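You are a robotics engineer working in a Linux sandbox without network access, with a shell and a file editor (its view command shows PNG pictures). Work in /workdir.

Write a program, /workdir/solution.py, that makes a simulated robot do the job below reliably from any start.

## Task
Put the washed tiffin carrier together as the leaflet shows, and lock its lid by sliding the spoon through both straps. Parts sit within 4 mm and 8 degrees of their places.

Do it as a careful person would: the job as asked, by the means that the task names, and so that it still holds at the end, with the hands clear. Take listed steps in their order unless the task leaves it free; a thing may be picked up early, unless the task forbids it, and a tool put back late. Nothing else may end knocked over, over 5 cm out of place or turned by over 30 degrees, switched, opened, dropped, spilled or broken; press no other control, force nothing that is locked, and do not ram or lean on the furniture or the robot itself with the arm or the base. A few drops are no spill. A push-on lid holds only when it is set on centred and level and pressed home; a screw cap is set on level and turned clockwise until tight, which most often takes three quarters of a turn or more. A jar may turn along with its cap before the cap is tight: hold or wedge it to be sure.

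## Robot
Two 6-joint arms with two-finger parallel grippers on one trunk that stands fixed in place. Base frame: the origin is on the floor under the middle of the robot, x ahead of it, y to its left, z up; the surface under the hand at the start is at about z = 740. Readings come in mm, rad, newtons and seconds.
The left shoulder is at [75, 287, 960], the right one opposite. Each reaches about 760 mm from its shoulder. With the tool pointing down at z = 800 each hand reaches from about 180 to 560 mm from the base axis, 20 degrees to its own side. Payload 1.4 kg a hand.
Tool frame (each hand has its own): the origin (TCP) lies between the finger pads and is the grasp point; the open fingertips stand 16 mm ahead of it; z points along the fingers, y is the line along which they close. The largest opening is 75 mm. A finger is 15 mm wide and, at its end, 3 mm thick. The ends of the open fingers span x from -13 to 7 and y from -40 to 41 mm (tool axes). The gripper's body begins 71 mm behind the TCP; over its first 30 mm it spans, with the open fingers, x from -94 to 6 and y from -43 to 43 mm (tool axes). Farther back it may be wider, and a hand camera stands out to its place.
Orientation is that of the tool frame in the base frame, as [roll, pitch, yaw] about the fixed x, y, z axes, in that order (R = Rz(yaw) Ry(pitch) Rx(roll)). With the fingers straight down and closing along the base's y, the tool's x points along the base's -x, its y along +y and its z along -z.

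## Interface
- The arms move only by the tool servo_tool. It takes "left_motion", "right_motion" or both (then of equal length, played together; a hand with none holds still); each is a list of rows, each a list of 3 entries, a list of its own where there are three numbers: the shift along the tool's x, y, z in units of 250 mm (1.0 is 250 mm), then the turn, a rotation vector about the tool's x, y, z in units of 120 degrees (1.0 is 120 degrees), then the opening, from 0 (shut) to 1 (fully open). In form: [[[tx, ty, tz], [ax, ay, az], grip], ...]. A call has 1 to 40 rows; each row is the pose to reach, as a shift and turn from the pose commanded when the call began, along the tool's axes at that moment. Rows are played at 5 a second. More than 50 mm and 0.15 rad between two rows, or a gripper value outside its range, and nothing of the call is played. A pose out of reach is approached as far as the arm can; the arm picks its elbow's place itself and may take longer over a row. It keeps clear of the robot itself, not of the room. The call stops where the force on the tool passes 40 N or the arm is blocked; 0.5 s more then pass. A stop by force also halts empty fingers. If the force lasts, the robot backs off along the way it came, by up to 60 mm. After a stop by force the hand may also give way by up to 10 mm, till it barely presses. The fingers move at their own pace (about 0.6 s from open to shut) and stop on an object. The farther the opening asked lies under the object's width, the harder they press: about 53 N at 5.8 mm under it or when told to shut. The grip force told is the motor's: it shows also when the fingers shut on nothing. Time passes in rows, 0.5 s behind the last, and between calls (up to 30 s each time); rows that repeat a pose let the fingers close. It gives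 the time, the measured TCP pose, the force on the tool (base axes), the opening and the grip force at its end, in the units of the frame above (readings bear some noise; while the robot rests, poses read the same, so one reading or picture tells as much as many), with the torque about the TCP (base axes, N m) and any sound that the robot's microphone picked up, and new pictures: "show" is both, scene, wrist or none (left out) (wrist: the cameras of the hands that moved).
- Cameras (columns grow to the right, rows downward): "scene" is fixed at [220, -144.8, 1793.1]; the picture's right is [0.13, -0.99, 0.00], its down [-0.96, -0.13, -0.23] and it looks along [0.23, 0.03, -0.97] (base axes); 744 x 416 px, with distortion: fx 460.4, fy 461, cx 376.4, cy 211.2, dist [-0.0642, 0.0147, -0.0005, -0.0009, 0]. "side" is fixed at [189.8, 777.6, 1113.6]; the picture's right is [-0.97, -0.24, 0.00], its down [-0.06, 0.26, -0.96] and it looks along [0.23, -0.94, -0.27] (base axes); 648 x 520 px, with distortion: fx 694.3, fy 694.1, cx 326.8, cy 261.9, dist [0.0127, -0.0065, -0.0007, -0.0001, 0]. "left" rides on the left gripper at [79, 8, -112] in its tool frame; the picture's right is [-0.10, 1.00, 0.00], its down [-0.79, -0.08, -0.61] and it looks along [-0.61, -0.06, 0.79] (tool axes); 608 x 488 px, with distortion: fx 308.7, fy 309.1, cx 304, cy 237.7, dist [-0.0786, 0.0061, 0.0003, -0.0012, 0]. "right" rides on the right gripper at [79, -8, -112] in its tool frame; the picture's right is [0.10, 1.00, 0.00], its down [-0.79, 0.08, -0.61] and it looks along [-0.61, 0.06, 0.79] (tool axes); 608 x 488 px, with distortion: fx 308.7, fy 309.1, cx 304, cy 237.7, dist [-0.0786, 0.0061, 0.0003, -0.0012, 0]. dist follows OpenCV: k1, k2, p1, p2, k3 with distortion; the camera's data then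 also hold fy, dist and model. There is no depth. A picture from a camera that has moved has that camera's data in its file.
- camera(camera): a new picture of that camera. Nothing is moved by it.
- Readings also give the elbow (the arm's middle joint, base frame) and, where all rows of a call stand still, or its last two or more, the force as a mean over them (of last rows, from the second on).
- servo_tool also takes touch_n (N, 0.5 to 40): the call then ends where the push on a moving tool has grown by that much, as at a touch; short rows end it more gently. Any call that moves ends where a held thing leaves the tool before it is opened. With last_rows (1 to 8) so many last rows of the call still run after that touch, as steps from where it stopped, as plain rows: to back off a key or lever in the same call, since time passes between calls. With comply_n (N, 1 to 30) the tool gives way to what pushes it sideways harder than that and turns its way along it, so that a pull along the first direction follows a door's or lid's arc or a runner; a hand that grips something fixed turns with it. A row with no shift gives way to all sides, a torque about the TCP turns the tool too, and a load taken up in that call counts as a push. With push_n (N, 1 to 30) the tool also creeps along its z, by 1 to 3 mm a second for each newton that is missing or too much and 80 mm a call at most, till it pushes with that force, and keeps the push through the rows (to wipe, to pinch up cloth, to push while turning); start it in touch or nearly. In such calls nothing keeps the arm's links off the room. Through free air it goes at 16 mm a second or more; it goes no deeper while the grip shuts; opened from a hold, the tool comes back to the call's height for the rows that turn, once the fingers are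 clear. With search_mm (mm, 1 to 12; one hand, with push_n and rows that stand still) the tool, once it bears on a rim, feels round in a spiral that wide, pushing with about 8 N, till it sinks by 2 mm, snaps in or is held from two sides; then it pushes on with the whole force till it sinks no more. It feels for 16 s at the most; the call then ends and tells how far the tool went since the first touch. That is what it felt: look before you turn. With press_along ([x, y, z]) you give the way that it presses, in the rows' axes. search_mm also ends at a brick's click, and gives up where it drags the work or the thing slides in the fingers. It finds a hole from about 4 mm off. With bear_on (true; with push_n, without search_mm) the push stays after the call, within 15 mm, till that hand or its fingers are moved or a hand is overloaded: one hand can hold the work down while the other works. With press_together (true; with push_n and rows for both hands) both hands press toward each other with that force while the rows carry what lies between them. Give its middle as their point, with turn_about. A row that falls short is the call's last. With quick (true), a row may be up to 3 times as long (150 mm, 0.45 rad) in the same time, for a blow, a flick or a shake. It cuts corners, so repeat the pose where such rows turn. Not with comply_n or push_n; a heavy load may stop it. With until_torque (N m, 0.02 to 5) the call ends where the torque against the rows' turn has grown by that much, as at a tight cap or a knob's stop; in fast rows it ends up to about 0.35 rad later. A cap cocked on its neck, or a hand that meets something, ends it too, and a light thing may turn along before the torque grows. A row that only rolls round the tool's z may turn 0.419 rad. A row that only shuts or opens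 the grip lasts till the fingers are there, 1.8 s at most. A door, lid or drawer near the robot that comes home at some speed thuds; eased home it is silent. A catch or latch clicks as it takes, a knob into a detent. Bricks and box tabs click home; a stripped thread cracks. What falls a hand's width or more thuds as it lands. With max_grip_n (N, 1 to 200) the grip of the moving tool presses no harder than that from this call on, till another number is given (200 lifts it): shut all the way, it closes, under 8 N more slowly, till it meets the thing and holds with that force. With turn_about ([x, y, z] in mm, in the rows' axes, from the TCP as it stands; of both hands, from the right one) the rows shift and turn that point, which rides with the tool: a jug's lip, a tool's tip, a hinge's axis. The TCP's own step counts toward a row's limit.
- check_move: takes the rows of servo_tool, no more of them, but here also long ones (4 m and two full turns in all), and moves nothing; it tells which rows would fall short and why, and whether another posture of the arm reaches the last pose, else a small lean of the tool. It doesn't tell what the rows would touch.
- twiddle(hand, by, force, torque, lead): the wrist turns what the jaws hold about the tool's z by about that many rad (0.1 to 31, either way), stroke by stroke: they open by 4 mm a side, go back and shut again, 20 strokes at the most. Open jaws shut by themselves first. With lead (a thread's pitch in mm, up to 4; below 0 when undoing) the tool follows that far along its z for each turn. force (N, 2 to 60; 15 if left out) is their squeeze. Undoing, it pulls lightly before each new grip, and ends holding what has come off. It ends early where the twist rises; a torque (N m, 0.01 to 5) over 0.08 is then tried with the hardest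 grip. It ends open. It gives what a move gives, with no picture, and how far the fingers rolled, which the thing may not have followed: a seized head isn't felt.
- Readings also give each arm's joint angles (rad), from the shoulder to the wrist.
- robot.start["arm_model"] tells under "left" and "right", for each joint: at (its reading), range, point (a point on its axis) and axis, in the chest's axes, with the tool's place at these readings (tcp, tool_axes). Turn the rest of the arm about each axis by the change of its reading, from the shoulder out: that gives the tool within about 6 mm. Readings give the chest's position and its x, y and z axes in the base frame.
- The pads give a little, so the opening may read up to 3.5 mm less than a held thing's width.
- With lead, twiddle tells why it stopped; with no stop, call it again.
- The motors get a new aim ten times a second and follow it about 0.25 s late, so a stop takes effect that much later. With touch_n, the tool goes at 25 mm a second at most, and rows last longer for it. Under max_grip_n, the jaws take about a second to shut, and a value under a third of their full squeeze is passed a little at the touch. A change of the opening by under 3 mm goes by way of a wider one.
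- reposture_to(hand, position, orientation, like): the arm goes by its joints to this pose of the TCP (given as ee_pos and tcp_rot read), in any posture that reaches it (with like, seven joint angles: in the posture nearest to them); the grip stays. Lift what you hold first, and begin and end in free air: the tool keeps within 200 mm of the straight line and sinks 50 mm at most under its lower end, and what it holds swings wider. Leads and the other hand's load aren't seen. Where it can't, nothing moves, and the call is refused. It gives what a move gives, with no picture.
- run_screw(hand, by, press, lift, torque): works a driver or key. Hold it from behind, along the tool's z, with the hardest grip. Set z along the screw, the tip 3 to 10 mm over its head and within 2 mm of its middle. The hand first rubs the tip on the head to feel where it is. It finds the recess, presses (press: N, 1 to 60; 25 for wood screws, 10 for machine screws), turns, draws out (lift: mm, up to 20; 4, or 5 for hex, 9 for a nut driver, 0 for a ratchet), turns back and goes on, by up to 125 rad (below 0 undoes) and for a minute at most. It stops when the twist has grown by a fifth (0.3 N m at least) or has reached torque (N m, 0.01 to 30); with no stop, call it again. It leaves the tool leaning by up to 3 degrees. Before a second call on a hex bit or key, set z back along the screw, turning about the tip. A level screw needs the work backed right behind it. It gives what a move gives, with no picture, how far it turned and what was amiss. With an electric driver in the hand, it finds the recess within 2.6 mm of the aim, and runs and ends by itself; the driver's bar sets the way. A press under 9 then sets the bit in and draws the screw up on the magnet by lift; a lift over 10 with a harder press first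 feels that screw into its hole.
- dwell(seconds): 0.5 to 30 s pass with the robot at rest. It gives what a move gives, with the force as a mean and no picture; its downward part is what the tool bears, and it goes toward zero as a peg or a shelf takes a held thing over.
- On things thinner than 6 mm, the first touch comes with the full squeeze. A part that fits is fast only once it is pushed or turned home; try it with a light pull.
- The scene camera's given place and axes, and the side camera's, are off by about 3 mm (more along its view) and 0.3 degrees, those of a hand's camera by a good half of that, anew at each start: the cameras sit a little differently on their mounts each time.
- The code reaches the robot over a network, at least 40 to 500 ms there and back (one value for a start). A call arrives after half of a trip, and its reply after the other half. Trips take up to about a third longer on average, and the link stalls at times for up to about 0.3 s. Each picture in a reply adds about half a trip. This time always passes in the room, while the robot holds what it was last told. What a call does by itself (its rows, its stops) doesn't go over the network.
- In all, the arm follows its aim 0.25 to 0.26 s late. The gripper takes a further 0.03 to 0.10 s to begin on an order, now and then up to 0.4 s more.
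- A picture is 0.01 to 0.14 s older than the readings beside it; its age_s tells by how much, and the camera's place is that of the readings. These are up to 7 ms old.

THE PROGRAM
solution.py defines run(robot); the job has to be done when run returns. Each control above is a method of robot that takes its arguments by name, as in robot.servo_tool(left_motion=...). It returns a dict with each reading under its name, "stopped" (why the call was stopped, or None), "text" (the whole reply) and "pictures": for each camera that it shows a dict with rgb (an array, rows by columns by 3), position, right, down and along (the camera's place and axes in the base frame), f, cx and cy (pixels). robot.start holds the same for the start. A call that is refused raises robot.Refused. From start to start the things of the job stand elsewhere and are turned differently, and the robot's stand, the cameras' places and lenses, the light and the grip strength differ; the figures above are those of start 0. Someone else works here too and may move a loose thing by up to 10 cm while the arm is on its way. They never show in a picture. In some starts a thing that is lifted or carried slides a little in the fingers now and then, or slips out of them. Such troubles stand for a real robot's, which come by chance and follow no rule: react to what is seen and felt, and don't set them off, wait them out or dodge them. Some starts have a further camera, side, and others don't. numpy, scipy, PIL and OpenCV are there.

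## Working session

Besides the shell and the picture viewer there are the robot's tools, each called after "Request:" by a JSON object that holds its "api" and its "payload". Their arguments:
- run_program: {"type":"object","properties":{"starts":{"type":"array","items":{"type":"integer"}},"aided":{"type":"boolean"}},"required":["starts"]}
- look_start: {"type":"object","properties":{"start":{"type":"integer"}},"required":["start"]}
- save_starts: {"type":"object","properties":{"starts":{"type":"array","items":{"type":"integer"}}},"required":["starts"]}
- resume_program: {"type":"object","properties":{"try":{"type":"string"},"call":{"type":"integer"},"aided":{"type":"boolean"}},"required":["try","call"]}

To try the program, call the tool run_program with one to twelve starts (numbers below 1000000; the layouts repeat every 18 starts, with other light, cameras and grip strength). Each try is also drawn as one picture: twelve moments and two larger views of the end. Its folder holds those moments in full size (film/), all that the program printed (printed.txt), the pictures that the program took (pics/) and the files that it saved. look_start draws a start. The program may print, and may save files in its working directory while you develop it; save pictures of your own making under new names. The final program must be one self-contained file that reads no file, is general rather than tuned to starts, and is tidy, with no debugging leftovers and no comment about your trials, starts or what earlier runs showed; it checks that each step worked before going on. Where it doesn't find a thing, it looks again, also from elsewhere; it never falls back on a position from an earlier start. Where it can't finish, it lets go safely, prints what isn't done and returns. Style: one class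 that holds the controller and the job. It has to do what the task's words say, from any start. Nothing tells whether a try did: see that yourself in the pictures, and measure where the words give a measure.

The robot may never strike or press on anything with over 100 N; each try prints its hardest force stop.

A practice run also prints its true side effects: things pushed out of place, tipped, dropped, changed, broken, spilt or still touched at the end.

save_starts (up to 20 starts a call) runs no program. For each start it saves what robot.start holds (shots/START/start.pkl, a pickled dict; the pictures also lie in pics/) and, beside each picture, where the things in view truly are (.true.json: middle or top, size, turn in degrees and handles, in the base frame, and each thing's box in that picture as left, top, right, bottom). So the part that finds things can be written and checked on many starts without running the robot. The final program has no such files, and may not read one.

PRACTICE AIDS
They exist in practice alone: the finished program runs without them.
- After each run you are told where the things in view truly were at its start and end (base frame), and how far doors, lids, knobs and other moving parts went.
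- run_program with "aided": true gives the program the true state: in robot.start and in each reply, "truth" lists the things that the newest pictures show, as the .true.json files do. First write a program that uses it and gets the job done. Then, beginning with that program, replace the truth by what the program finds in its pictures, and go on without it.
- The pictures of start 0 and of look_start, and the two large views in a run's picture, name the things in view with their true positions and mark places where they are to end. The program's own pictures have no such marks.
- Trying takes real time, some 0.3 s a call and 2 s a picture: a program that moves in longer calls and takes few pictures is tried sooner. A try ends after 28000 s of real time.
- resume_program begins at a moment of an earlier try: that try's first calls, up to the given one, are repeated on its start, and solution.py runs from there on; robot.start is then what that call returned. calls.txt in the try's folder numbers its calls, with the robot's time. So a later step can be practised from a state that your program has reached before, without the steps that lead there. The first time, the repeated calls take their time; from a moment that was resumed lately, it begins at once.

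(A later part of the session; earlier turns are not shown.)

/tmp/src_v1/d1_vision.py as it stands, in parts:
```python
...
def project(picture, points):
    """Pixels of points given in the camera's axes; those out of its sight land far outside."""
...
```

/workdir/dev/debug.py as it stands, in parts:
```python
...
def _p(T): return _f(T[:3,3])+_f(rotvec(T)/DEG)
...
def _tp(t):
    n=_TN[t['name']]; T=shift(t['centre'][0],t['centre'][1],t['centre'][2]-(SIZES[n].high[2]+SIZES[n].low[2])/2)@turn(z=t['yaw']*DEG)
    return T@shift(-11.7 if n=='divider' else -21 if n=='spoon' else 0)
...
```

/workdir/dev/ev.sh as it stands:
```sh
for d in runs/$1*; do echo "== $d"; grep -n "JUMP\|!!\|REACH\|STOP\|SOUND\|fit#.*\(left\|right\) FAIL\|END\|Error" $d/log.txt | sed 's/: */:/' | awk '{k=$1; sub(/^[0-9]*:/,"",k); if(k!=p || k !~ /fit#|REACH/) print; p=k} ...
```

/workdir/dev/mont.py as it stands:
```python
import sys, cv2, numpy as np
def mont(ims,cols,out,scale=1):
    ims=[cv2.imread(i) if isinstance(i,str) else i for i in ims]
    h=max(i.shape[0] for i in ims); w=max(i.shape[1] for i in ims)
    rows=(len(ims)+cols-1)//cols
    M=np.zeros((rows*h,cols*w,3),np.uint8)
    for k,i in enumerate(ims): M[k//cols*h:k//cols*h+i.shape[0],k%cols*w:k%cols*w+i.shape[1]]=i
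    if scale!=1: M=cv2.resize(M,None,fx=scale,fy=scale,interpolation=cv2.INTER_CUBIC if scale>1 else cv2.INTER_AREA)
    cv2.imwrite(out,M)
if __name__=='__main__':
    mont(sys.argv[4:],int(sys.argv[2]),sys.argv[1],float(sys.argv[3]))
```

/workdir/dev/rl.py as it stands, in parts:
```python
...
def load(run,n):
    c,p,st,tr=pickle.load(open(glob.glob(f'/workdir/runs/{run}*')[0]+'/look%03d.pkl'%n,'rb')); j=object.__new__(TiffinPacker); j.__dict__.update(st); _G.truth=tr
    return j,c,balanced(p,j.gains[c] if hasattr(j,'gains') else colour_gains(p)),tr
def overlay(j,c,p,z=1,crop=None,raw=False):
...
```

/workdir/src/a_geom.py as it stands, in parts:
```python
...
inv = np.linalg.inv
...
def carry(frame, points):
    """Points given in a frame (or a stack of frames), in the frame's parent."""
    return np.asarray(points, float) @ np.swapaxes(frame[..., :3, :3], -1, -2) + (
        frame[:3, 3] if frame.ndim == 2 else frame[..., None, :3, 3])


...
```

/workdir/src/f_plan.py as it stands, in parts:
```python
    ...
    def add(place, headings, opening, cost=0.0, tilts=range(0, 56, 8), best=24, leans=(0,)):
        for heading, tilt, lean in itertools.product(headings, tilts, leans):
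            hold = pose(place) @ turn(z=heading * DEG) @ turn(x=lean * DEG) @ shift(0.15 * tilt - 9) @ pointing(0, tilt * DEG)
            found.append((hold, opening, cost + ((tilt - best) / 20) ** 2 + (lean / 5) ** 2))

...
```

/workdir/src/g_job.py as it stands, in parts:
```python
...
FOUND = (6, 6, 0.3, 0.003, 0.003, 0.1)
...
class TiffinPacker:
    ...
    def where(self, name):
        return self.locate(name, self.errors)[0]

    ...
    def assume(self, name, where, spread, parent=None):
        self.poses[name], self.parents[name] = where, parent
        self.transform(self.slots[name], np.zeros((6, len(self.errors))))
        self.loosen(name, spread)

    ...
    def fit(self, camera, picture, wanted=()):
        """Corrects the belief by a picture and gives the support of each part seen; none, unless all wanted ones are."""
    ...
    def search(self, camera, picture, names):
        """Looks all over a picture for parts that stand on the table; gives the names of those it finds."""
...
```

Request:
{"api": "run_program", "payload": {"starts": [1,2,3,23,13,14,15,16,17], "aided": true}}

```text
start 1: the program ran to its end; ended at 852 s after 270 calls; force stops 0; side effects: none; picture: runs/027_start1/film.png
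truly, at the start (base frame, mm): tiffin frame middle [596.0, 62.0, 820.0], turned -161.0 degrees; green tin middle [393.0, -206.0, 763.0], turned -178.0 degrees; yellow tin middle [587.0, 261.0, 763.0], turned -19.0 degrees; red tin middle [398.0, 324.0, 763.0], turned -161.0 degrees; rice rack middle [431.0, 152.0, 755.0], turned -96.0 degrees; divider middle [437.0, 1.0, 755.0], turned 151.0 degrees; sauce cup middle [536.0, -61.0, 754.0], turned -100.0 degrees; tiffin lid middle [554.0, -198.0, 762.0], turned -1.0 degrees; long spoon middle [326.0, 32.0, 757.0], turned -93.0 degrees; spoon rest middle [326.0, 35.0, 748.0], turned -93.0 degrees; thumb nut middle [356.0, 480.0, 748.0], turned -90.0 degrees; new washer middle [441.0, 475.0, 759.0], turned -90.0 degrees; knurled headgear middle [526.0, 465.0, 778.0], turned -90.0 degrees
truly, at the end (base frame, mm): tiffin frame middle [451.0, 1.0, 820.0], turned -90.0 degrees; green tin middle [453.0, 1.0, 767.0], turned -90.0 degrees; yellow tin middle [451.0, 1.0, 809.0], turned -90.0 degrees; red tin middle [451.0, 2.0, 851.0], turned 90.0 degrees; rice rack middle [452.0, 3.0, 766.0], turned 175.0 degrees; divider middle [443.0, 8.0, 808.0], turned 150.0 degrees; sauce cup middle [536.0, -61.0, 754.0], turned -100.0 degrees; tiffin lid middle [554.0, -198.0, 762.0], turned -1.0 degrees; long spoon middle [326.0, 32.0, 757.0], turned -93.0 degrees; thumb nut middle [356.0, 480.0, 748.0], turned -90.0 degrees; spoon rest middle [326.0, 35.0, 748.0], turned -93.0 degrees; new washer middle [441.0, 475.0, 759.0], turned -90.0 degrees; cross handle middle [361.0, 725.0, 746.0], turned -75.0 degrees
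Trying again: no way to bring the cup to its place.
Trying again: no way to bring the cup to its place.
Trying again: no way to bring the cup to its place.
Trying again: no way to bring the cup to its place.
Trying again: no way to bring the cup to its place.
Trying again: no way to bring the cup to its place.
Trying again: no way to bring the cup to its place.
Trying again: no way to bring the cup to its place.
Stopped: the cup could not be put in its place. Not done: cup, lid, spoon.

start 2: the program ran to its end; ended at 925 s after 412 calls; force stops 0; side effects: none; picture: runs/027_start2/film.png
truly, at the start (base frame, mm): tiffin frame middle [582.0, 68.0, 820.0], turned -72.0 degrees; green tin middle [389.0, -184.0, 763.0], turned -5.0 degrees; yellow tin middle [556.0, 299.0, 763.0], turned -97.0 degrees; red tin middle [374.0, 301.0, 763.0], turned -153.0 degrees; rice rack middle [437.0, 124.0, 755.0], turned -82.0 degrees; divider middle [443.0, -52.0, 755.0], turned -17.0 degrees; sauce cup middle [630.0, -73.0, 754.0], turned 52.0 degrees; tiffin lid middle [580.0, -222.0, 762.0], turned 158.0 degrees; long spoon middle [335.0, 33.0, 757.0], turned -83.0 degrees; spoon rest middle [335.0, 36.0, 748.0], turned -83.0 degrees; thumb nut middle [356.0, 480.0, 748.0], turned -90.0 degrees; new washer middle [441.0, 475.0, 759.0], turned -90.0 degrees; knurled headgear middle [526.0, 465.0, 778.0], turned -90.0 degrees
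truly, at the end (base frame, mm): tiffin frame middle [473.0, -5.0, 820.0], turned -87.0 degrees; green tin middle [474.0, -7.0, 767.0], turned 93.0 degrees; yellow tin middle [473.0, -6.0, 809.0], turned -86.0 degrees; red tin middle [473.0, -6.0, 851.0], turned 94.0 degrees; rice rack middle [474.0, -6.0, 766.0], turned -108.0 degrees; divider middle [482.0, 0.0, 808.0], turned 34.0 degrees; sauce cup middle [473.0, -9.0, 849.0], turned 12.0 degrees; tiffin lid middle [473.0, -7.0, 890.0], turned -86.0 degrees; long spoon middle [475.0, -26.0, 881.0], turned -86.0 degrees; thumb nut middle [356.0, 480.0, 748.0], turned -90.0 degrees; spoon rest middle [335.0, 36.0, 748.0], turned -83.0 degrees; new washer middle [441.0, 475.0, 759.0], turned -90.0 degrees; cross handle middle [361.0, 725.0, 746.0], turned -75.0 degrees
Trying again: the right hand did not get there: stopped in row 9 (right hand): the held thing left the tool; the commanded pose is now the measured one.

start 3: the program ran to its end; ended at 910 s after 463 calls; force stops 0; side effects: none; picture: runs/027_start3/film.png
truly, at the start (base frame, mm): tiffin frame middle [593.0, -86.0, 820.0], turned -100.0 degrees; green tin middle [402.0, -342.0, 763.0], turned -1.0 degrees; yellow tin middle [529.0, 114.0, 763.0], turned 89.0 degrees; red tin middle [372.0, 167.0, 763.0], turned -178.0 degrees; rice rack middle [437.0, -55.0, 755.0], turned -98.0 degrees; divider middle [439.0, -199.0, 755.0], turned -33.0 degrees; sauce cup middle [544.0, -229.0, 754.0], turned -168.0 degrees; tiffin lid middle [571.0, -332.0, 762.0], turned -1.0 degrees; long spoon middle [338.0, -122.0, 757.0], turned -90.0 degrees; spoon rest middle [338.0, -118.0, 748.0], turned -90.0 degrees; thumb nut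 middle [356.0, 330.0, 748.0], turned -90.0 degrees; new washer middle [441.0, 325.0, 759.0], turned -90.0 degrees; knurled headgear middle [526.0, 315.0, 778.0], turned -90.0 degrees
truly, at the end (base frame, mm): tiffin frame middle [424.0, -21.0, 820.0], turned -89.0 degrees; green tin middle [425.0, -21.0, 767.0], turned 91.0 degrees; yellow tin middle [423.0, -20.0, 809.0], turned 91.0 degrees; red tin middle [424.0, -21.0, 851.0], turned 91.0 degrees; rice rack middle [424.0, -22.0, 766.0], turned 166.0 degrees; divider middle [425.0, -34.0, 808.0], turned -89.0 degrees; sauce cup middle [424.0, -22.0, 849.0], turned -77.0 degrees; tiffin lid middle [425.0, -22.0, 890.0], turned 91.0 degrees; long spoon middle [425.0, -42.0, 881.0], turned -89.0 degrees; spoon rest middle [338.0, -118.0, 748.0], turned -90.0 degrees; cross handle middle [361.0, 575.0, 746.0], turned -75.0 degrees; thumb nut middle [356.0, 330.0, 748.0], turned -90.0 degrees

start 23: the program ran to its end; ended at 705 s after 354 calls; force stops 0; side effects: none; picture: runs/027_start23/film.png
truly, at the start (base frame, mm): tiffin frame middle [446.0, 0.0, 820.0], turned -90.0 degrees; green tin middle [290.0, -231.0, 763.0], turned -58.0 degrees; yellow tin middle [495.0, 237.0, 763.0], turned -107.0 degrees; red tin middle [286.0, 284.0, 763.0], turned 114.0 degrees; rice rack middle [322.0, 88.0, 755.0], turned -98.0 degrees; divider middle [309.0, -67.0, 755.0], turned 8.0 degrees; sauce cup middle [540.0, 32.0, 754.0], turned 100.0 degrees; tiffin lid middle [476.0, -168.0, 762.0], turned -2.0 degrees; long spoon middle [225.0, -4.0, 757.0], turned -94.0 degrees; spoon rest middle [225.0, -1.0, 748.0], turned -94.0 degrees; new washer middle [341.0, 425.0, 759.0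], turned -90.0 degrees; thumb nut middle [256.0, 430.0, 748.0], turned -90.0 degrees; knurled headgear middle [426.0, 415.0, 778.0], turned -90.0 degrees
truly, at the end (base frame, mm): tiffin frame middle [446.0, 0.0, 820.0], turned -90.0 degrees; green tin middle [446.0, 0.0, 767.0], turned 90.0 degrees; yellow tin middle [446.0, -1.0, 809.0], turned -90.0 degrees; red tin middle [446.0, 1.0, 851.0], turned 90.0 degrees; rice rack middle [448.0, -1.0, 766.0], turned -157.0 degrees; divider middle [447.0, -9.0, 808.0], turned -90.0 degrees; sauce cup middle [448.0, 2.0, 849.0], turned 11.0 degrees; tiffin lid middle [445.0, 1.0, 890.0], turned -90.0 degrees; long spoon middle [445.0, -21.0, 881.0], turned -90.0 degrees; spoon rest middle [225.0, -1.0, 748.0], turned -94.0 degrees; thumb nut middle [256.0, 430.0, 748.0], turned -90.0 degrees; cross handle middle [261.0, 675.0, 746.0], turned -75.0 degrees; new washer middle [341.0, 425.0, 759.0], turned -90.0 degrees; knurled headgear middle [426.0, 415.0, 778.0], turned -90.0 degrees; scrap tray middle [391.0, 715.0, 753.0], turned -88.0 degrees

start 13: the program ran to its end; ended at 929 s after 443 calls; force stops 0; side effects: none; picture: runs/027_start13/film.png
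truly, at the start (base frame, mm): tiffin frame middle [596.0, 137.0, 820.0], turned 165.0 degrees; green tin middle [395.0, -188.0, 763.0], turned -11.0 degrees; yellow tin middle [570.0, 301.0, 763.0], turned 175.0 degrees; red tin middle [406.0, 343.0, 763.0], turned -97.0 degrees; rice rack middle [447.0, 91.0, 755.0], turned -81.0 degrees; divider middle [439.0, -47.0, 755.0], turned -24.0 degrees; sauce cup middle [545.0, -23.0, 754.0], turned 100.0 degrees; tiffin lid middle [593.0, -193.0, 762.0], turned 9.0 degrees; long spoon middle [314.0, 72.0, 757.0], turned -88.0 degrees; spoon rest middle [314.0, 75.0, 748.0], turned -88.0 degrees; thumb nut middle [356.0, 480.0, 748.0], turned -90.0 degrees; new washer middle [441.0, 475.0, 759.0], turned -90.0 degrees; knurled headgear middle [526.0, 465.0, 778.0], turned -90.0 degrees
truly, at the end (base frame, mm): tiffin frame middle [456.0, -41.0, 820.0], turned -90.0 degrees; green tin middle [456.0, -41.0, 767.0], turned 89.0 degrees; yellow tin middle [456.0, -42.0, 809.0], turned 90.0 degrees; red tin middle [455.0, -40.0, 851.0], turned 90.0 degrees; rice rack middle [457.0, -40.0, 766.0], turned -92.0 degrees; divider middle [454.0, -53.0, 808.0], turned -91.0 degrees; sauce cup middle [456.0, -42.0, 849.0], turned 12.0 degrees; tiffin lid middle [455.0, -41.0, 890.0], turned 90.0 degrees; long spoon middle [455.0, -63.0, 881.0], turned -90.0 degrees; thumb nut middle [356.0, 480.0, 748.0], turned -90.0 degrees; spoon rest middle [314.0, 75.0, 748.0], turned -88.0 degrees; new washer middle [441.0, 475.0, 759.0], turned -90.0 degrees; cross handle middle [361.0, 725.0, 746.0], turned -75.0 degrees

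start 14: the program ran to its end; ended at 760 s after 392 calls; force stops 0; side effects: none; picture: runs/027_start14/film.png
truly, at the start (base frame, mm): tiffin frame middle [593.0, -138.0, 820.0], turned 73.0 degrees; green tin middle [373.0, -311.0, 763.0], turned 9.0 degrees; yellow tin middle [572.0, 172.0, 763.0], turned -24.0 degrees; red tin middle [382.0, 185.0, 763.0], turned -113.0 degrees; rice rack middle [426.0, 0.0, 755.0], turned -104.0 degrees; divider middle [444.0, -148.0, 755.0], turned 179.0 degrees; sauce cup middle [620.0, 25.0, 754.0], turned -23.0 degrees; tiffin lid middle [564.0, -324.0, 762.0], turned 22.0 degrees; long spoon middle [316.0, -120.0, 757.0], turned -92.0 degrees; thumb nut middle [356.0, 330.0, 748.0], turned -90.0 degrees; cross handle middle [361.0, 575.0, 746.0], turned -75.0 degrees; spoon rest middle [317.0, -117.0, 748.0], turned -92.0 degrees; new washer middle [441.0, 325.0, 759.0], turned -90.0 degrees; scrap tray middle [491.0, 615.0, 753.0], turned -88.0 degrees; knurled headgear middle [526.0, 315.0, 778.0], turned -90.0 degrees; bell cover middle [596.0, 400.0, 760.0], turned -90.0 degrees
truly, at the end (base frame, mm): tiffin frame middle [417.0, -20.0, 820.0], turned 86.0 degrees; green tin middle [416.0, -20.0, 767.0], turned 86.0 degrees; yellow tin middle [418.0, -20.0, 809.0], turned -94.0 degrees; red tin middle [417.0, -20.0, 851.0], turned -94.0 degrees; rice rack middle [417.0, -19.0, 766.0], turned -157.0 degrees; divider middle [410.0, -13.0, 808.0], turned 146.0 degrees; sauce cup middle [418.0, -23.0, 849.0], turned -72.0 degrees; tiffin lid middle [417.0, -20.0, 890.0], turned 86.0 degrees; long spoon middle [415.0, -41.0, 881.0], turned -94.0 degrees; spoon rest middle [317.0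, -117.0, 748.0], turned -92.0 degrees; cross handle middle [361.0, 575.0, 746.0], turned -75.0 degrees; thumb nut middle [356.0, 330.0, 748.0], turned -90.0 degrees

start 15: the program ran to its end; ended at 901 s after 423 calls; force stops 0; side effects: none; picture: runs/027_start15/film.png
truly, at the start (base frame, mm): tiffin frame middle [538.0, -106.0, 820.0], turned -97.0 degrees; green tin middle [340.0, -338.0, 763.0], turned -7.0 degrees; yellow tin middle [520.0, 81.0, 763.0], turned 2.0 degrees; red tin middle [342.0, 183.0, 763.0], turned -58.0 degrees; rice rack middle [368.0, -57.0, 755.0], turned -90.0 degrees; divider middle [413.0, -190.0, 755.0], turned -21.0 degrees; sauce cup middle [520.0, -223.0, 754.0], turned -96.0 degrees; tiffin lid middle [514.0, -326.0, 762.0], turned 2.0 degrees; long spoon middle [284.0, -101.0, 757.0], turned -90.0 degrees; spoon rest middle [284.0, -98.0, 748.0], turned -90.0 degrees; thumb nut middle [306.0, 330.0, 748.0], turned -90.0 degrees; new washer middle [391.0, 325.0, 759.0], turned -90.0 degrees; knurled headgear middle [476.0, 315.0, 778.0], turned -90.0 degrees; tiffin leaflet middle [710.0, -85.0, 873.0], turned -90.0 degrees
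truly, at the end (base frame, mm): tiffin frame middle [426.0, -24.0, 820.0], turned -90.0 degrees; green tin middle [425.0, -25.0, 767.0], turned 90.0 degrees; yellow tin middle [426.0, -24.0, 809.0], turned -90.0 degrees; red tin middle [427.0, -24.0, 851.0], turned -90.0 degrees; rice rack middle [425.0, -25.0, 766.0], turned 176.0 degrees; divider middle [427.0, -36.0, 808.0], turned -90.0 degrees; sauce cup middle [425.0, -25.0, 849.0], turned -95.0 degrees; tiffin lid middle [425.0, -25.0, 890.0], turned -90.0 degrees; long spoon middle [425.0, -44.0, 881.0], turned -90.0 degrees; spoon rest middle [284.0, -98.0, 748.0], turned -90.0 degrees; cross handle middle [311.0, 575.0, 746.0], turned -75.0 degrees; thumb nut middle [306.0, 330.0, 748.0], turned -90.0 degrees; new washer middle [391.0, 325.0, 759.0], turned -90.0 degrees; scrap tray middle [441.0, 615.0, 753.0], turned -88.0 degrees
Trying again: the left hand did not get there: stopped in row 10 (left hand): the held thing left the tool; the commanded pose is now the measured one.

start 16: the program ran to its end; ended at 785 s after 373 calls; force stops 0; side effects: none; picture: runs/027_start16/film.png
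truly, at the start (base frame, mm): tiffin frame middle [539.0, -25.0, 820.0], turned -155.0 degrees; green tin middle [315.0, -289.0, 763.0], turned 2.0 degrees; yellow tin middle [516.0, 203.0, 763.0], turned 171.0 degrees; red tin middle [324.0, 178.0, 763.0], turned 29.0 degrees; rice rack middle [378.0, 17.0, 755.0], turned -81.0 degrees; divider middle [362.0, -152.0, 755.0], turned 171.0 degrees; sauce cup middle [468.0, -169.0, 754.0], turned -104.0 degrees; tiffin lid middle [524.0, -286.0, 762.0], turned 7.0 degrees; long spoon middle [275.0, -47.0, 757.0], turned -88.0 degrees; spoon rest middle [275.0, -44.0, 748.0], turned -88.0 degrees; thumb nut middle [306.0, 380.0, 748.0], turned -90.0 degrees; new washer middle [391.0, 375.0, 759.0], turned -90.0 degrees; knurled headgear middle [476.0, 365.0, 778.0], turned -90.0 degrees; tiffin leaflet middle [735.0, -50.0, 873.0], turned -90.0 degrees
truly, at the end (base frame, mm): tiffin frame middle [423.0, -23.0, 820.0], turned -90.0 degrees; green tin middle [424.0, -22.0, 767.0], turned 89.0 degrees; yellow tin middle [423.0, -23.0, 809.0], turned 90.0 degrees; red tin middle [423.0, -23.0, 851.0], turned -90.0 degrees; rice rack middle [424.0, -23.0, 766.0], turned -178.0 degrees; divider middle [424.0, -35.0, 808.0], turned -93.0 degrees; sauce cup middle [422.0, -21.0, 849.0], turned -62.0 degrees; tiffin lid middle [424.0, -24.0, 890.0], turned -90.0 degrees; long spoon middle [424.0, -44.0, 881.0], turned -90.0 degrees; spoon rest middle [275.0, -44.0, 748.0], turned -88.0 degrees; thumb nut middle [306.0, 380.0, 748.0], turned -90.0 degrees; cross handle middle [311.0, 625.0, 746.0], turned -75.0 degrees; new washer middle [391.0, 375.0, 759.0], turned -90.0 degrees

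start 17: the program ran to its end; ended at 751 s after 382 calls; force stops 0; side effects: none; picture: runs/027_start17/film.png
truly, at the start (base frame, mm): tiffin frame middle [536.0, -49.0, 820.0], turned -3.0 degrees; green tin middle [321.0, -362.0, 763.0], turned -43.0 degrees; yellow tin middle [541.0, 125.0, 763.0], turned 82.0 degrees; red tin middle [346.0, 188.0, 763.0], turned 131.0 degrees; rice rack middle [396.0, -4.0, 755.0], turned -89.0 degrees; divider middle [376.0, -181.0, 755.0], turned 82.0 degrees; sauce cup middle [532.0, -145.0, 754.0], turned -92.0 degrees; tiffin lid middle [523.0, -327.0, 762.0], turned 1.0 degrees; long spoon middle [273.0, -34.0, 757.0], turned -89.0 degrees; spoon rest middle [273.0, -30.0, 748.0], turned -89.0 degrees; thumb nut middle [306.0, 330.0, 748.0], turned -90.0 degrees; new washer middle [391.0, 325.0, 759.0], turned -90.0 degrees; knurled headgear middle [476.0, 315.0, 778.0], turned -90.0 degrees; bell cover middle [546.0, 400.0, 760.0], turned -90.0 degrees; tiffin leaflet middle [735.0, -100.0, 873.0], turned -90.0 degrees
truly, at the end (base frame, mm): tiffin frame middle [426.0, -24.0, 820.0], turned -90.0 degrees; green tin middle [426.0, -24.0, 767.0], turned 90.0 degrees; yellow tin middle [427.0, -25.0, 809.0], turned 90.0 degrees; red tin middle [425.0, -24.0, 851.0], turned 90.0 degrees; rice rack middle [427.0, -24.0, 766.0], turned -31.0 degrees; divider middle [437.0, -18.0, 808.0], turned 30.0 degrees; sauce cup middle [427.0, -26.0, 849.0], turned -136.0 degrees; tiffin lid middle [425.0, -23.0, 890.0], turned -90.0 degrees; long spoon middle [425.0, -44.0, 881.0], turned -90.0 degrees; spoon rest middle [273.0, -30.0, 748.0], turned -89.0 degrees; cross handle middle [311.0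, 575.0, 746.0], turned -75.0 degrees; thumb nut middle [306.0, 330.0, 748.0], turned -90.0 degrees; new washer middle [391.0, 325.0, 759.0], turned -90.0 degrees
```

```bash
cd /workdir; bash dev/ev.sh 027 200 14
```

```text
== runs/027_start1
21:fit#1 left FAIL fra?127/14/16
221:!! no way to bring the cup to its place
230:!! no way to bring the cup to its place
237:!! no way to bring the cup to its place
244:!! no way to bring the cup to its place
251:!! no way to bring the cup to its place
258:!! no way to bring the cup to its place
265:!! no way to bring the cup to its place
272:!! no way to bring the cup to its place
273:END t 851.1 cpu 483 pics 62 ['green', 'rack', 'yellow', 'divider', 'red']
== runs/027_start13
21:fit#1 left FAIL fra?19/33/19
39:JUMP frame [596.0, 137.0, 820.0] 165.0 -> [582.0, 76.0, 820.0] 163.0 0
57:JUMP frame [582.0, 76.0, 820.0] 163.0 -> [629.0, 46.0, 820.0] -161.0 0
59:JUMP frame [629.0, 46.0, 820.0] -161.0 -> [629.0, 57.0, 820.0] -171.0 0
77:fit#15 left FAIL fra?139/14/16
386:END t 929.2 cpu 74 pics 101 ['green', 'rack', 'yellow', 'divider', 'red', 'cup', 'lid', 'spoon']
== runs/027_start14
50:fit#12 right FAIL fra?107/35/40
347:END t 760.2 cpu 51 pics 96 ['green', 'rack', 'yellow', 'divider', 'red', 'cup', 'lid', 'spoon']
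== runs/027_start15
24:STOP at [365.9 -55.0 770.1][0.7 0.6 0.1]
25:!! the left hand did not get there: stopped in row 10 (left hand): the held thing left the tool; the commanded pose is now the measured one
341:END t 900.9 cpu 58 pics 95 ['green', 'rack', 'yellow', 'divider', 'red', 'cup', 'lid', 'spoon']
== runs/027_start16
324:END t 784.9 cpu 52 pics 92 ['green', 'rack', 'yellow', 'divider', 'red', 'cup', 'lid', 'spoon']
== runs/027_start17
328:END t 750.7 cpu 54 pics 93 ['green', 'rack', 'yellow', 'divider', 'red', 'cup', 'lid', 'spoon']
== runs/027_start2
187:fit#50 left FAIL 
265:STOP at [580.2 -220.8 776.4][-0.6 -0.0 157.9]
266:!! the right hand did not get there: stopped in row 9 (right hand): the held thing left the tool; the commanded pose is now the measured one
275:fit#73 right FAIL lid?68/15/16
292:fit#78 right FAIL fra?29/65/18 lid:69/79/80
354:END t 925.1 cpu 57 pics 99 ['green', 'rack', 'yellow', 'divider', 'red', 'cup', 'lid', 'spoon']
== runs/027_start23
45:fit#11 right FAIL fra?26/64/23 gre?109/32/42
290:END t 705.1 cpu 48 pics 82 ['green', 'rack', 'yellow', 'divider', 'red', 'cup', 'lid', 'spoon']
== runs/027_start3
50:fit#12 right FAIL fra?105/12/13
413:END t 910.1 cpu 69 pics 113 ['green', 'rack', 'yellow', 'divider', 'red', 'cup', 'lid', 'spoon']
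```

```bash
cd /workdir && sed -n 20,84p runs/027_start13/log.txt | grep -v "settle\|grip " | cut -c1-150
```

```text
   fit#1 left OK gre:41/74/86 rac:58/88/0 yel:118/75/87 div:55/85/0 red:56/67/88 cup:60/75/0 lid:84/78/76 spo:58/87/87
   fit#1 left FAIL fra?19/33/19
   fit#1 left FAIL fra?130/13/13
   fit#1 left FAIL fra?27/30/42
   fit#1 left FAIL 
   fit#1 left FAIL fra?19/33/19
   fit#1 left FAIL fra?130/13/13
   fit#1 left FAIL fra?27/30/42
   fit#1 left FAIL 
  fit#2 right OK gre:136/80/88 rac:49/88/0 yel:51/77/81 div:62/82/0 red:41/79/0 cup:60/81/0 lid:87/87/85 spo:59/86/87
  > search right  frame c11 t39
   fit#2 right OK gre:136/81/88 rac:49/88/0 yel:51/78/78 div:62/83/0 red:41/79/0 cup:60/81/0 lid:87/87/85 spo:59/87/87
   fit#2 right OK fra:103/84/83
 fit#3 left OK fra:44/85/83 gre:43/70/85 rac:57/88/0 yel:116/76/87 div:55/85/0 red:54/68/88 cup:60/75/0 lid:84/78/76 spo:58/87/87
 fit#4 right OK fra:101/85/83 gre:134/81/88 rac:49/88/0 yel:48/79/86 div:61/83/0 red:42/75/0 cup:61/81/0 lid:87/88/87 spo:59/87/87
> install green c19 t62
 > station_frame c19 t62
  > pick divider  c19 t62
   plan divider 0.8 left [-11 -19 26] tilt 24 [384 192 740] 0.1s
   JUMP frame [596.0, 137.0, 820.0] 165.0 -> [582.0, 76.0, 820.0] 163.0 0
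   fit#5 left OK fra?47/8/10 div:66/82/0
   fit#6 left OK fra?37/12/16 div:64/80/0
   fit#7 left OK fra?36/12/12 div:46/81/0
      divider hold [-12.1 -19.4 27.1] lean 0.7 tilt 1
  plan divider 0.6 left [-12 -19 27] tilt 24 [384 192 740] 0.0s
  > set_down divider  c32 t90
   fit#8 left OK div:46/79/0
      divider hold [-12.2 -19.4 27.0] lean 1.7 tilt 1
   put [-0.5 0.6 1.7][-0.0 0.0 -0.1] F [-1.0, -0.8, 1.9]
   fit#9 left OK div:60/83/0
  > pick cup  c42 t113
   plan cup 0.7 left [-3 3 26] tilt 32 [344 -92 740] 0.2s
   JUMP frame [582.0, 76.0, 820.0] 163.0 -> [629.0, 46.0, 820.0] -161.0 0
   fit#10 left OK cup:80/67/0
   JUMP frame [629.0, 46.0, 820.0] -161.0 -> [629.0, 57.0, 820.0] -171.0 0
   fit#11 left OK cup:70/70/0
   fit#12 left OK cup:38/70/0
      cup hold [-4.4 3.8 26.6] lean 1.3 tilt 0
  plan cup 0.5 left [-4 4 27] tilt 32 [344 -92 740] 0.0s
  > set_down cup  c53 t132
   fit#13 left OK cup:36/69/0
      cup hold [-4.7 4.0 26.8] lean 0.7 tilt 1
   put [1.3 0.1 2.9][-0.1 -0.2 0.1] F [0.4, -0.8, 0.7]
   fit#14 left OK cup:75/66/0
  > pick frame  c62 t148
   plan frame 7.0 left [64 8 135] tilt 8 [456 -40 740] 0.0s
   plan frame 7.0 left [64 8 135] tilt 8 [456 -40 740] 0.0s
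   fit#15 left FAIL fra?139/14/16
   fit#15 left FAIL fra?138/21/25
   fit#15 left FAIL fra?143/19/23
   > search left  frame c65 t157
    fit#15 left OK fra?139/14/16 rac:11/88/0 yel:102/75/88 div:68/80/0 red:139/77/87
    fit#15 left FAIL fra?121/33/33
    fit#15 left FAIL fra?145/29/32
    fit#15 left FAIL fra?178/40/46
```

```bash
cd /workdir && python3 - <<'E'
import re,glob
for f in sorted(glob.glob('runs/027*/log.txt')+glob.glob('runs/019*/log.txt')):
    o=[];seen=set()
    for l in open(f):
        m=re.search(r'fit#(\d+) (\w+) OK',l)
        if m:
            for n,a,b,c in re.findall(r'(\w+)\?(\d+)/(\d+)/(\d+)',l):
                if int(b)<40 and (m[1],n) not in seen: o.append(f'#{m[1]}{m[2][0]}:{n}{a}/{b}'); seen.add((m[1],n))
    print(f[5:-8],*o)
E
head -19 runs/027_start13/log.txt | cut -c1-120; head -20 runs/027_start1/log.txt | grep fra | cut -c1-120;  sed -n 40,52p runs/027_start23/log.txt | cut -c1-150; sed -n 185,192p runs/027_start2/log.txt | cut -c1-150;  sed -n 264,296p runs/027_start2/log.txt | grep -v grip| cut -c1-150
```

```text
019_start10
019_start5
027_start1
027_start13 #5l:fra47/8 #6l:fra37/12 #7l:fra36/12 #15l:fra139/14 #16s:fra170/23
027_start14 #12r:fra107/35
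027_start15
027_start16
027_start17
027_start2
027_start23
027_start3 #12r:fra105/12 #13s:fra106/24
> survey c0 t0
 > find frame,green,rack,yellow,divider,red,cup,lid,spoon c0 t0
  > search scene  frame,green,rack,yellow,divider,red,cup,lid,spoon c4 t10
   fit#0 scene OK rac:57/88/0
   fit#0 scene OK spo:58/88/88
   fit#0 scene OK lid:83/88/89
   fit#0 scene OK div:49/86/0
   fit#0 scene OK cup:57/82/0
   fit#0 scene OK gre:137/78/88
   fit#0 scene OK red:126/83/89
   fit#0 scene OK yel:135/79/88
   fit#0 scene OK fra:133/49/55
   fit#0 scene OK fra:126/49/57
   fit#0 scene OK fra:133/49/55
   fit#0 scene FAIL fra?131/42/47
   fit#0 scene FAIL fra?133/40/40
   fit#0 scene OK fra:133/46/49
  fit#1 left OK gre:41/74/86 rac:58/88/0 yel:118/75/87 div:54/85/0 red:56/65/88 cup:60/74/0 lid:84/78/76 spo:58/87/87
  > search left  frame c7 t24
 > find frame,green,rack,yellow,divider,red,cup,lid,spoon c0 t0
  > search scene  frame,green,rack,yellow,divider,red,cup,lid,spoon c4 t11
   fit#0 scene FAIL fra?135/46/53
   fit#0 scene FAIL fra?135/42/49
   fit#0 scene FAIL fra?135/46/53
   fit#0 scene FAIL fra?135/42/49
   fit#0 scene FAIL fra?99/37/36
   fit#0 scene FAIL fra?127/43/47
  > search left  frame c7 t27
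  grip right 0 -> 3.1 50.1
  fit#10 right OK gre:107/78/85
     green hold [13.8 -53.1 40.1] lean 1.6 tilt 2
 plan green 0.0 right [14 -53 40] tilt 24 [446 -3 744] 0.0s
 > lower right green c47 t114
  fit#11 right FAIL fra?26/64/23 gre?109/32/42
  fit#11 right OK fra:17/88/79 gre:115/72/82
     green hold [12.1 -54.0 51.3] lean 3.3 rel [-3.4 -2.8 160.7][-2.9 1.6 2.1] frame [446.2 -3.2 740.1] TRUE [-3.0 -2.0 160.6] yaw 3 tilt 3
  settle [0.5 0.7 -3.9][-0.2 -0.4 -0.1]
  > thread right green c52 t130
   settle [0.3 -0.0 -2.8][-0.2 -0.1 -0.1]
   fit#12 right OK fra:23/82/77 gre:113/74/84
      green hold [12.1 -53.9 51.3] lean 0.3 rel [-0.1 -0.7 123.8][-0.3 -0.2 0.5] frame [446.0 -3.3 740.1] TRUE [-0.0 -1.0 123.6] yaw 1 tilt 0
  put [-0.9 0.1 3.1][0.0 0.3 0.0] F [-0.2, 0.1, 1.7]
 grip left 20 -> 20.0 0.0
 fit#50 left FAIL 
 fit#50 left FAIL 
 fit#50 left FAIL 
> install divider c223 t507
 > inspect divider c223 t507
  fit#51 left OK div:35/71/0
  STOP at [580.2 -220.8 776.4][-0.6 -0.0 157.9]
  !! the right hand did not get there: stopped in row 9 (right hand): the held thing left the tool; the commanded pose is now the measured one
> recover c313 t723
 fit#72 scene OK fra:145/74/70 lid:84/87/88 spo:56/86/87
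> install lid c320 t739
 > pick lid  c320 t739
  plan lid 1.2 right [-0 3 39] tilt 40 [470 -5 869] 0.0s
  fit#73 right FAIL lid?68/15/16
  fit#73 right OK lid:55/87/88
  plan lid 2.0 right [3 -0 39] tilt 40 [470 -5 869] 0.0s
  fit#74 right OK lid:54/86/78
  fit#75 right OK lid:55/87/89
  settle [-0.6 1.6 -0.9][-0.4 0.0 -0.1]
  settle [-1.1 0.5 -1.0][-0.2 -0.2 0.1]
  fit#76 right OK lid:69/84/83
     lid hold [2.8 -1.8 40.5] lean 0.2 tilt 0
 plan lid 0.5 right [3 -2 41] tilt 40 [470 -5 869] 0.0s
 > lower right lid c334 t769
  fit#77 right OK fra:14/84/0 lid:69/82/81
     lid hold [2.8 -1.8 40.4] lean 0.1 rel [-2.2 -0.8 48.3][-0.2 -0.0 0.3] frame [470.4 -4.8 739.8] TRUE [0.8 -3.0 49.2] yaw 4 tilt 0
  settle [-0.6 -0.2 -0.3][-0.2 -0.0 0.1]
  > thread right lid c339 t784
   settle [-0.3 -0.5 -1.4][-0.2 -0.1 0.1]
   fit#78 right FAIL fra?29/65/18 lid:69/79/80
   fit#78 right OK fra:29/71/50 lid:69/79/80
      lid hold [2.8 -1.7 40.4] lean 0.1 rel [1.0 -0.0 29.2][-0.3 -0.2 2.4] frame [469.9 -4.1 740.0] TRUE [3.9 -1.2 30.2] yaw 4 tilt 0
   settle [0.2 0.4 0.1][0.2 0.2 0.1]
   put [0.6 1.1 0.6][0.2 -0.0 -0.2] F [-0.2, -1.4, -1.3]
```

```bash
cd /workdir && cat > /tmp/a.py <<E
import glob,pickle,sys
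sys.argv=['x']; exec(open('/workdir/dev/rl.py').read())
last=None
for n in range(99):
    j,c,p,tr=load('027_start2/',n)
    if 'frame' in tr:
        t=(tr['frame']['centre'][:2],tr['frame']['yaw'])
        if t!=last or n in(72,77,78,79): print(n,c,t,'frame' in j.poses and _p(j.where('frame')),j.done[-1:])
        last=t
ims=[]
for r,n,crop,z in (('027_start2/',77,(100,100,500,488),1),('027_start2/',78,(100,100,500,488),1),('027_start13',0,None,4),('027_start1/',0,None,4)):
    j,c,p,tr=load(r,n)
    if c=='scene':
        T=_tp(tr['frame']); u=project(p,carry(inv(j.where('scene camera')),T[:3,3])); crop=(u[0]-50,u[1]-60,u[0]+50,u[1]+37)
        j.search(c,p,['lid','red','green','yellow']) if j.table is not None else 0
        j.assume('frame',T,FOUND); print(j.fit(c,p,['frame']),_p(j.where('frame')),_p(T))
    else: j.fit(c,p)
    ims.append(cv2.resize(overlay(j,c,p,z,crop),(400,388)))
mont(ims,4,'/workdir/v/a.png')
E
python3 /tmp/a.py
```

```text
Traceback (most recent call last):
  File "/tmp/a.py", line 5, in <module>
    j,c,p,tr=load('027_start2/',n)
             ~~~~^^^^^^^^^^^^^^^^^
  File "<string>", line 9, in load
NotADirectoryError: [Errno 20] Not a directory: '/workdir/runs/027_start2/look030.pkl/look000.pkl'
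```

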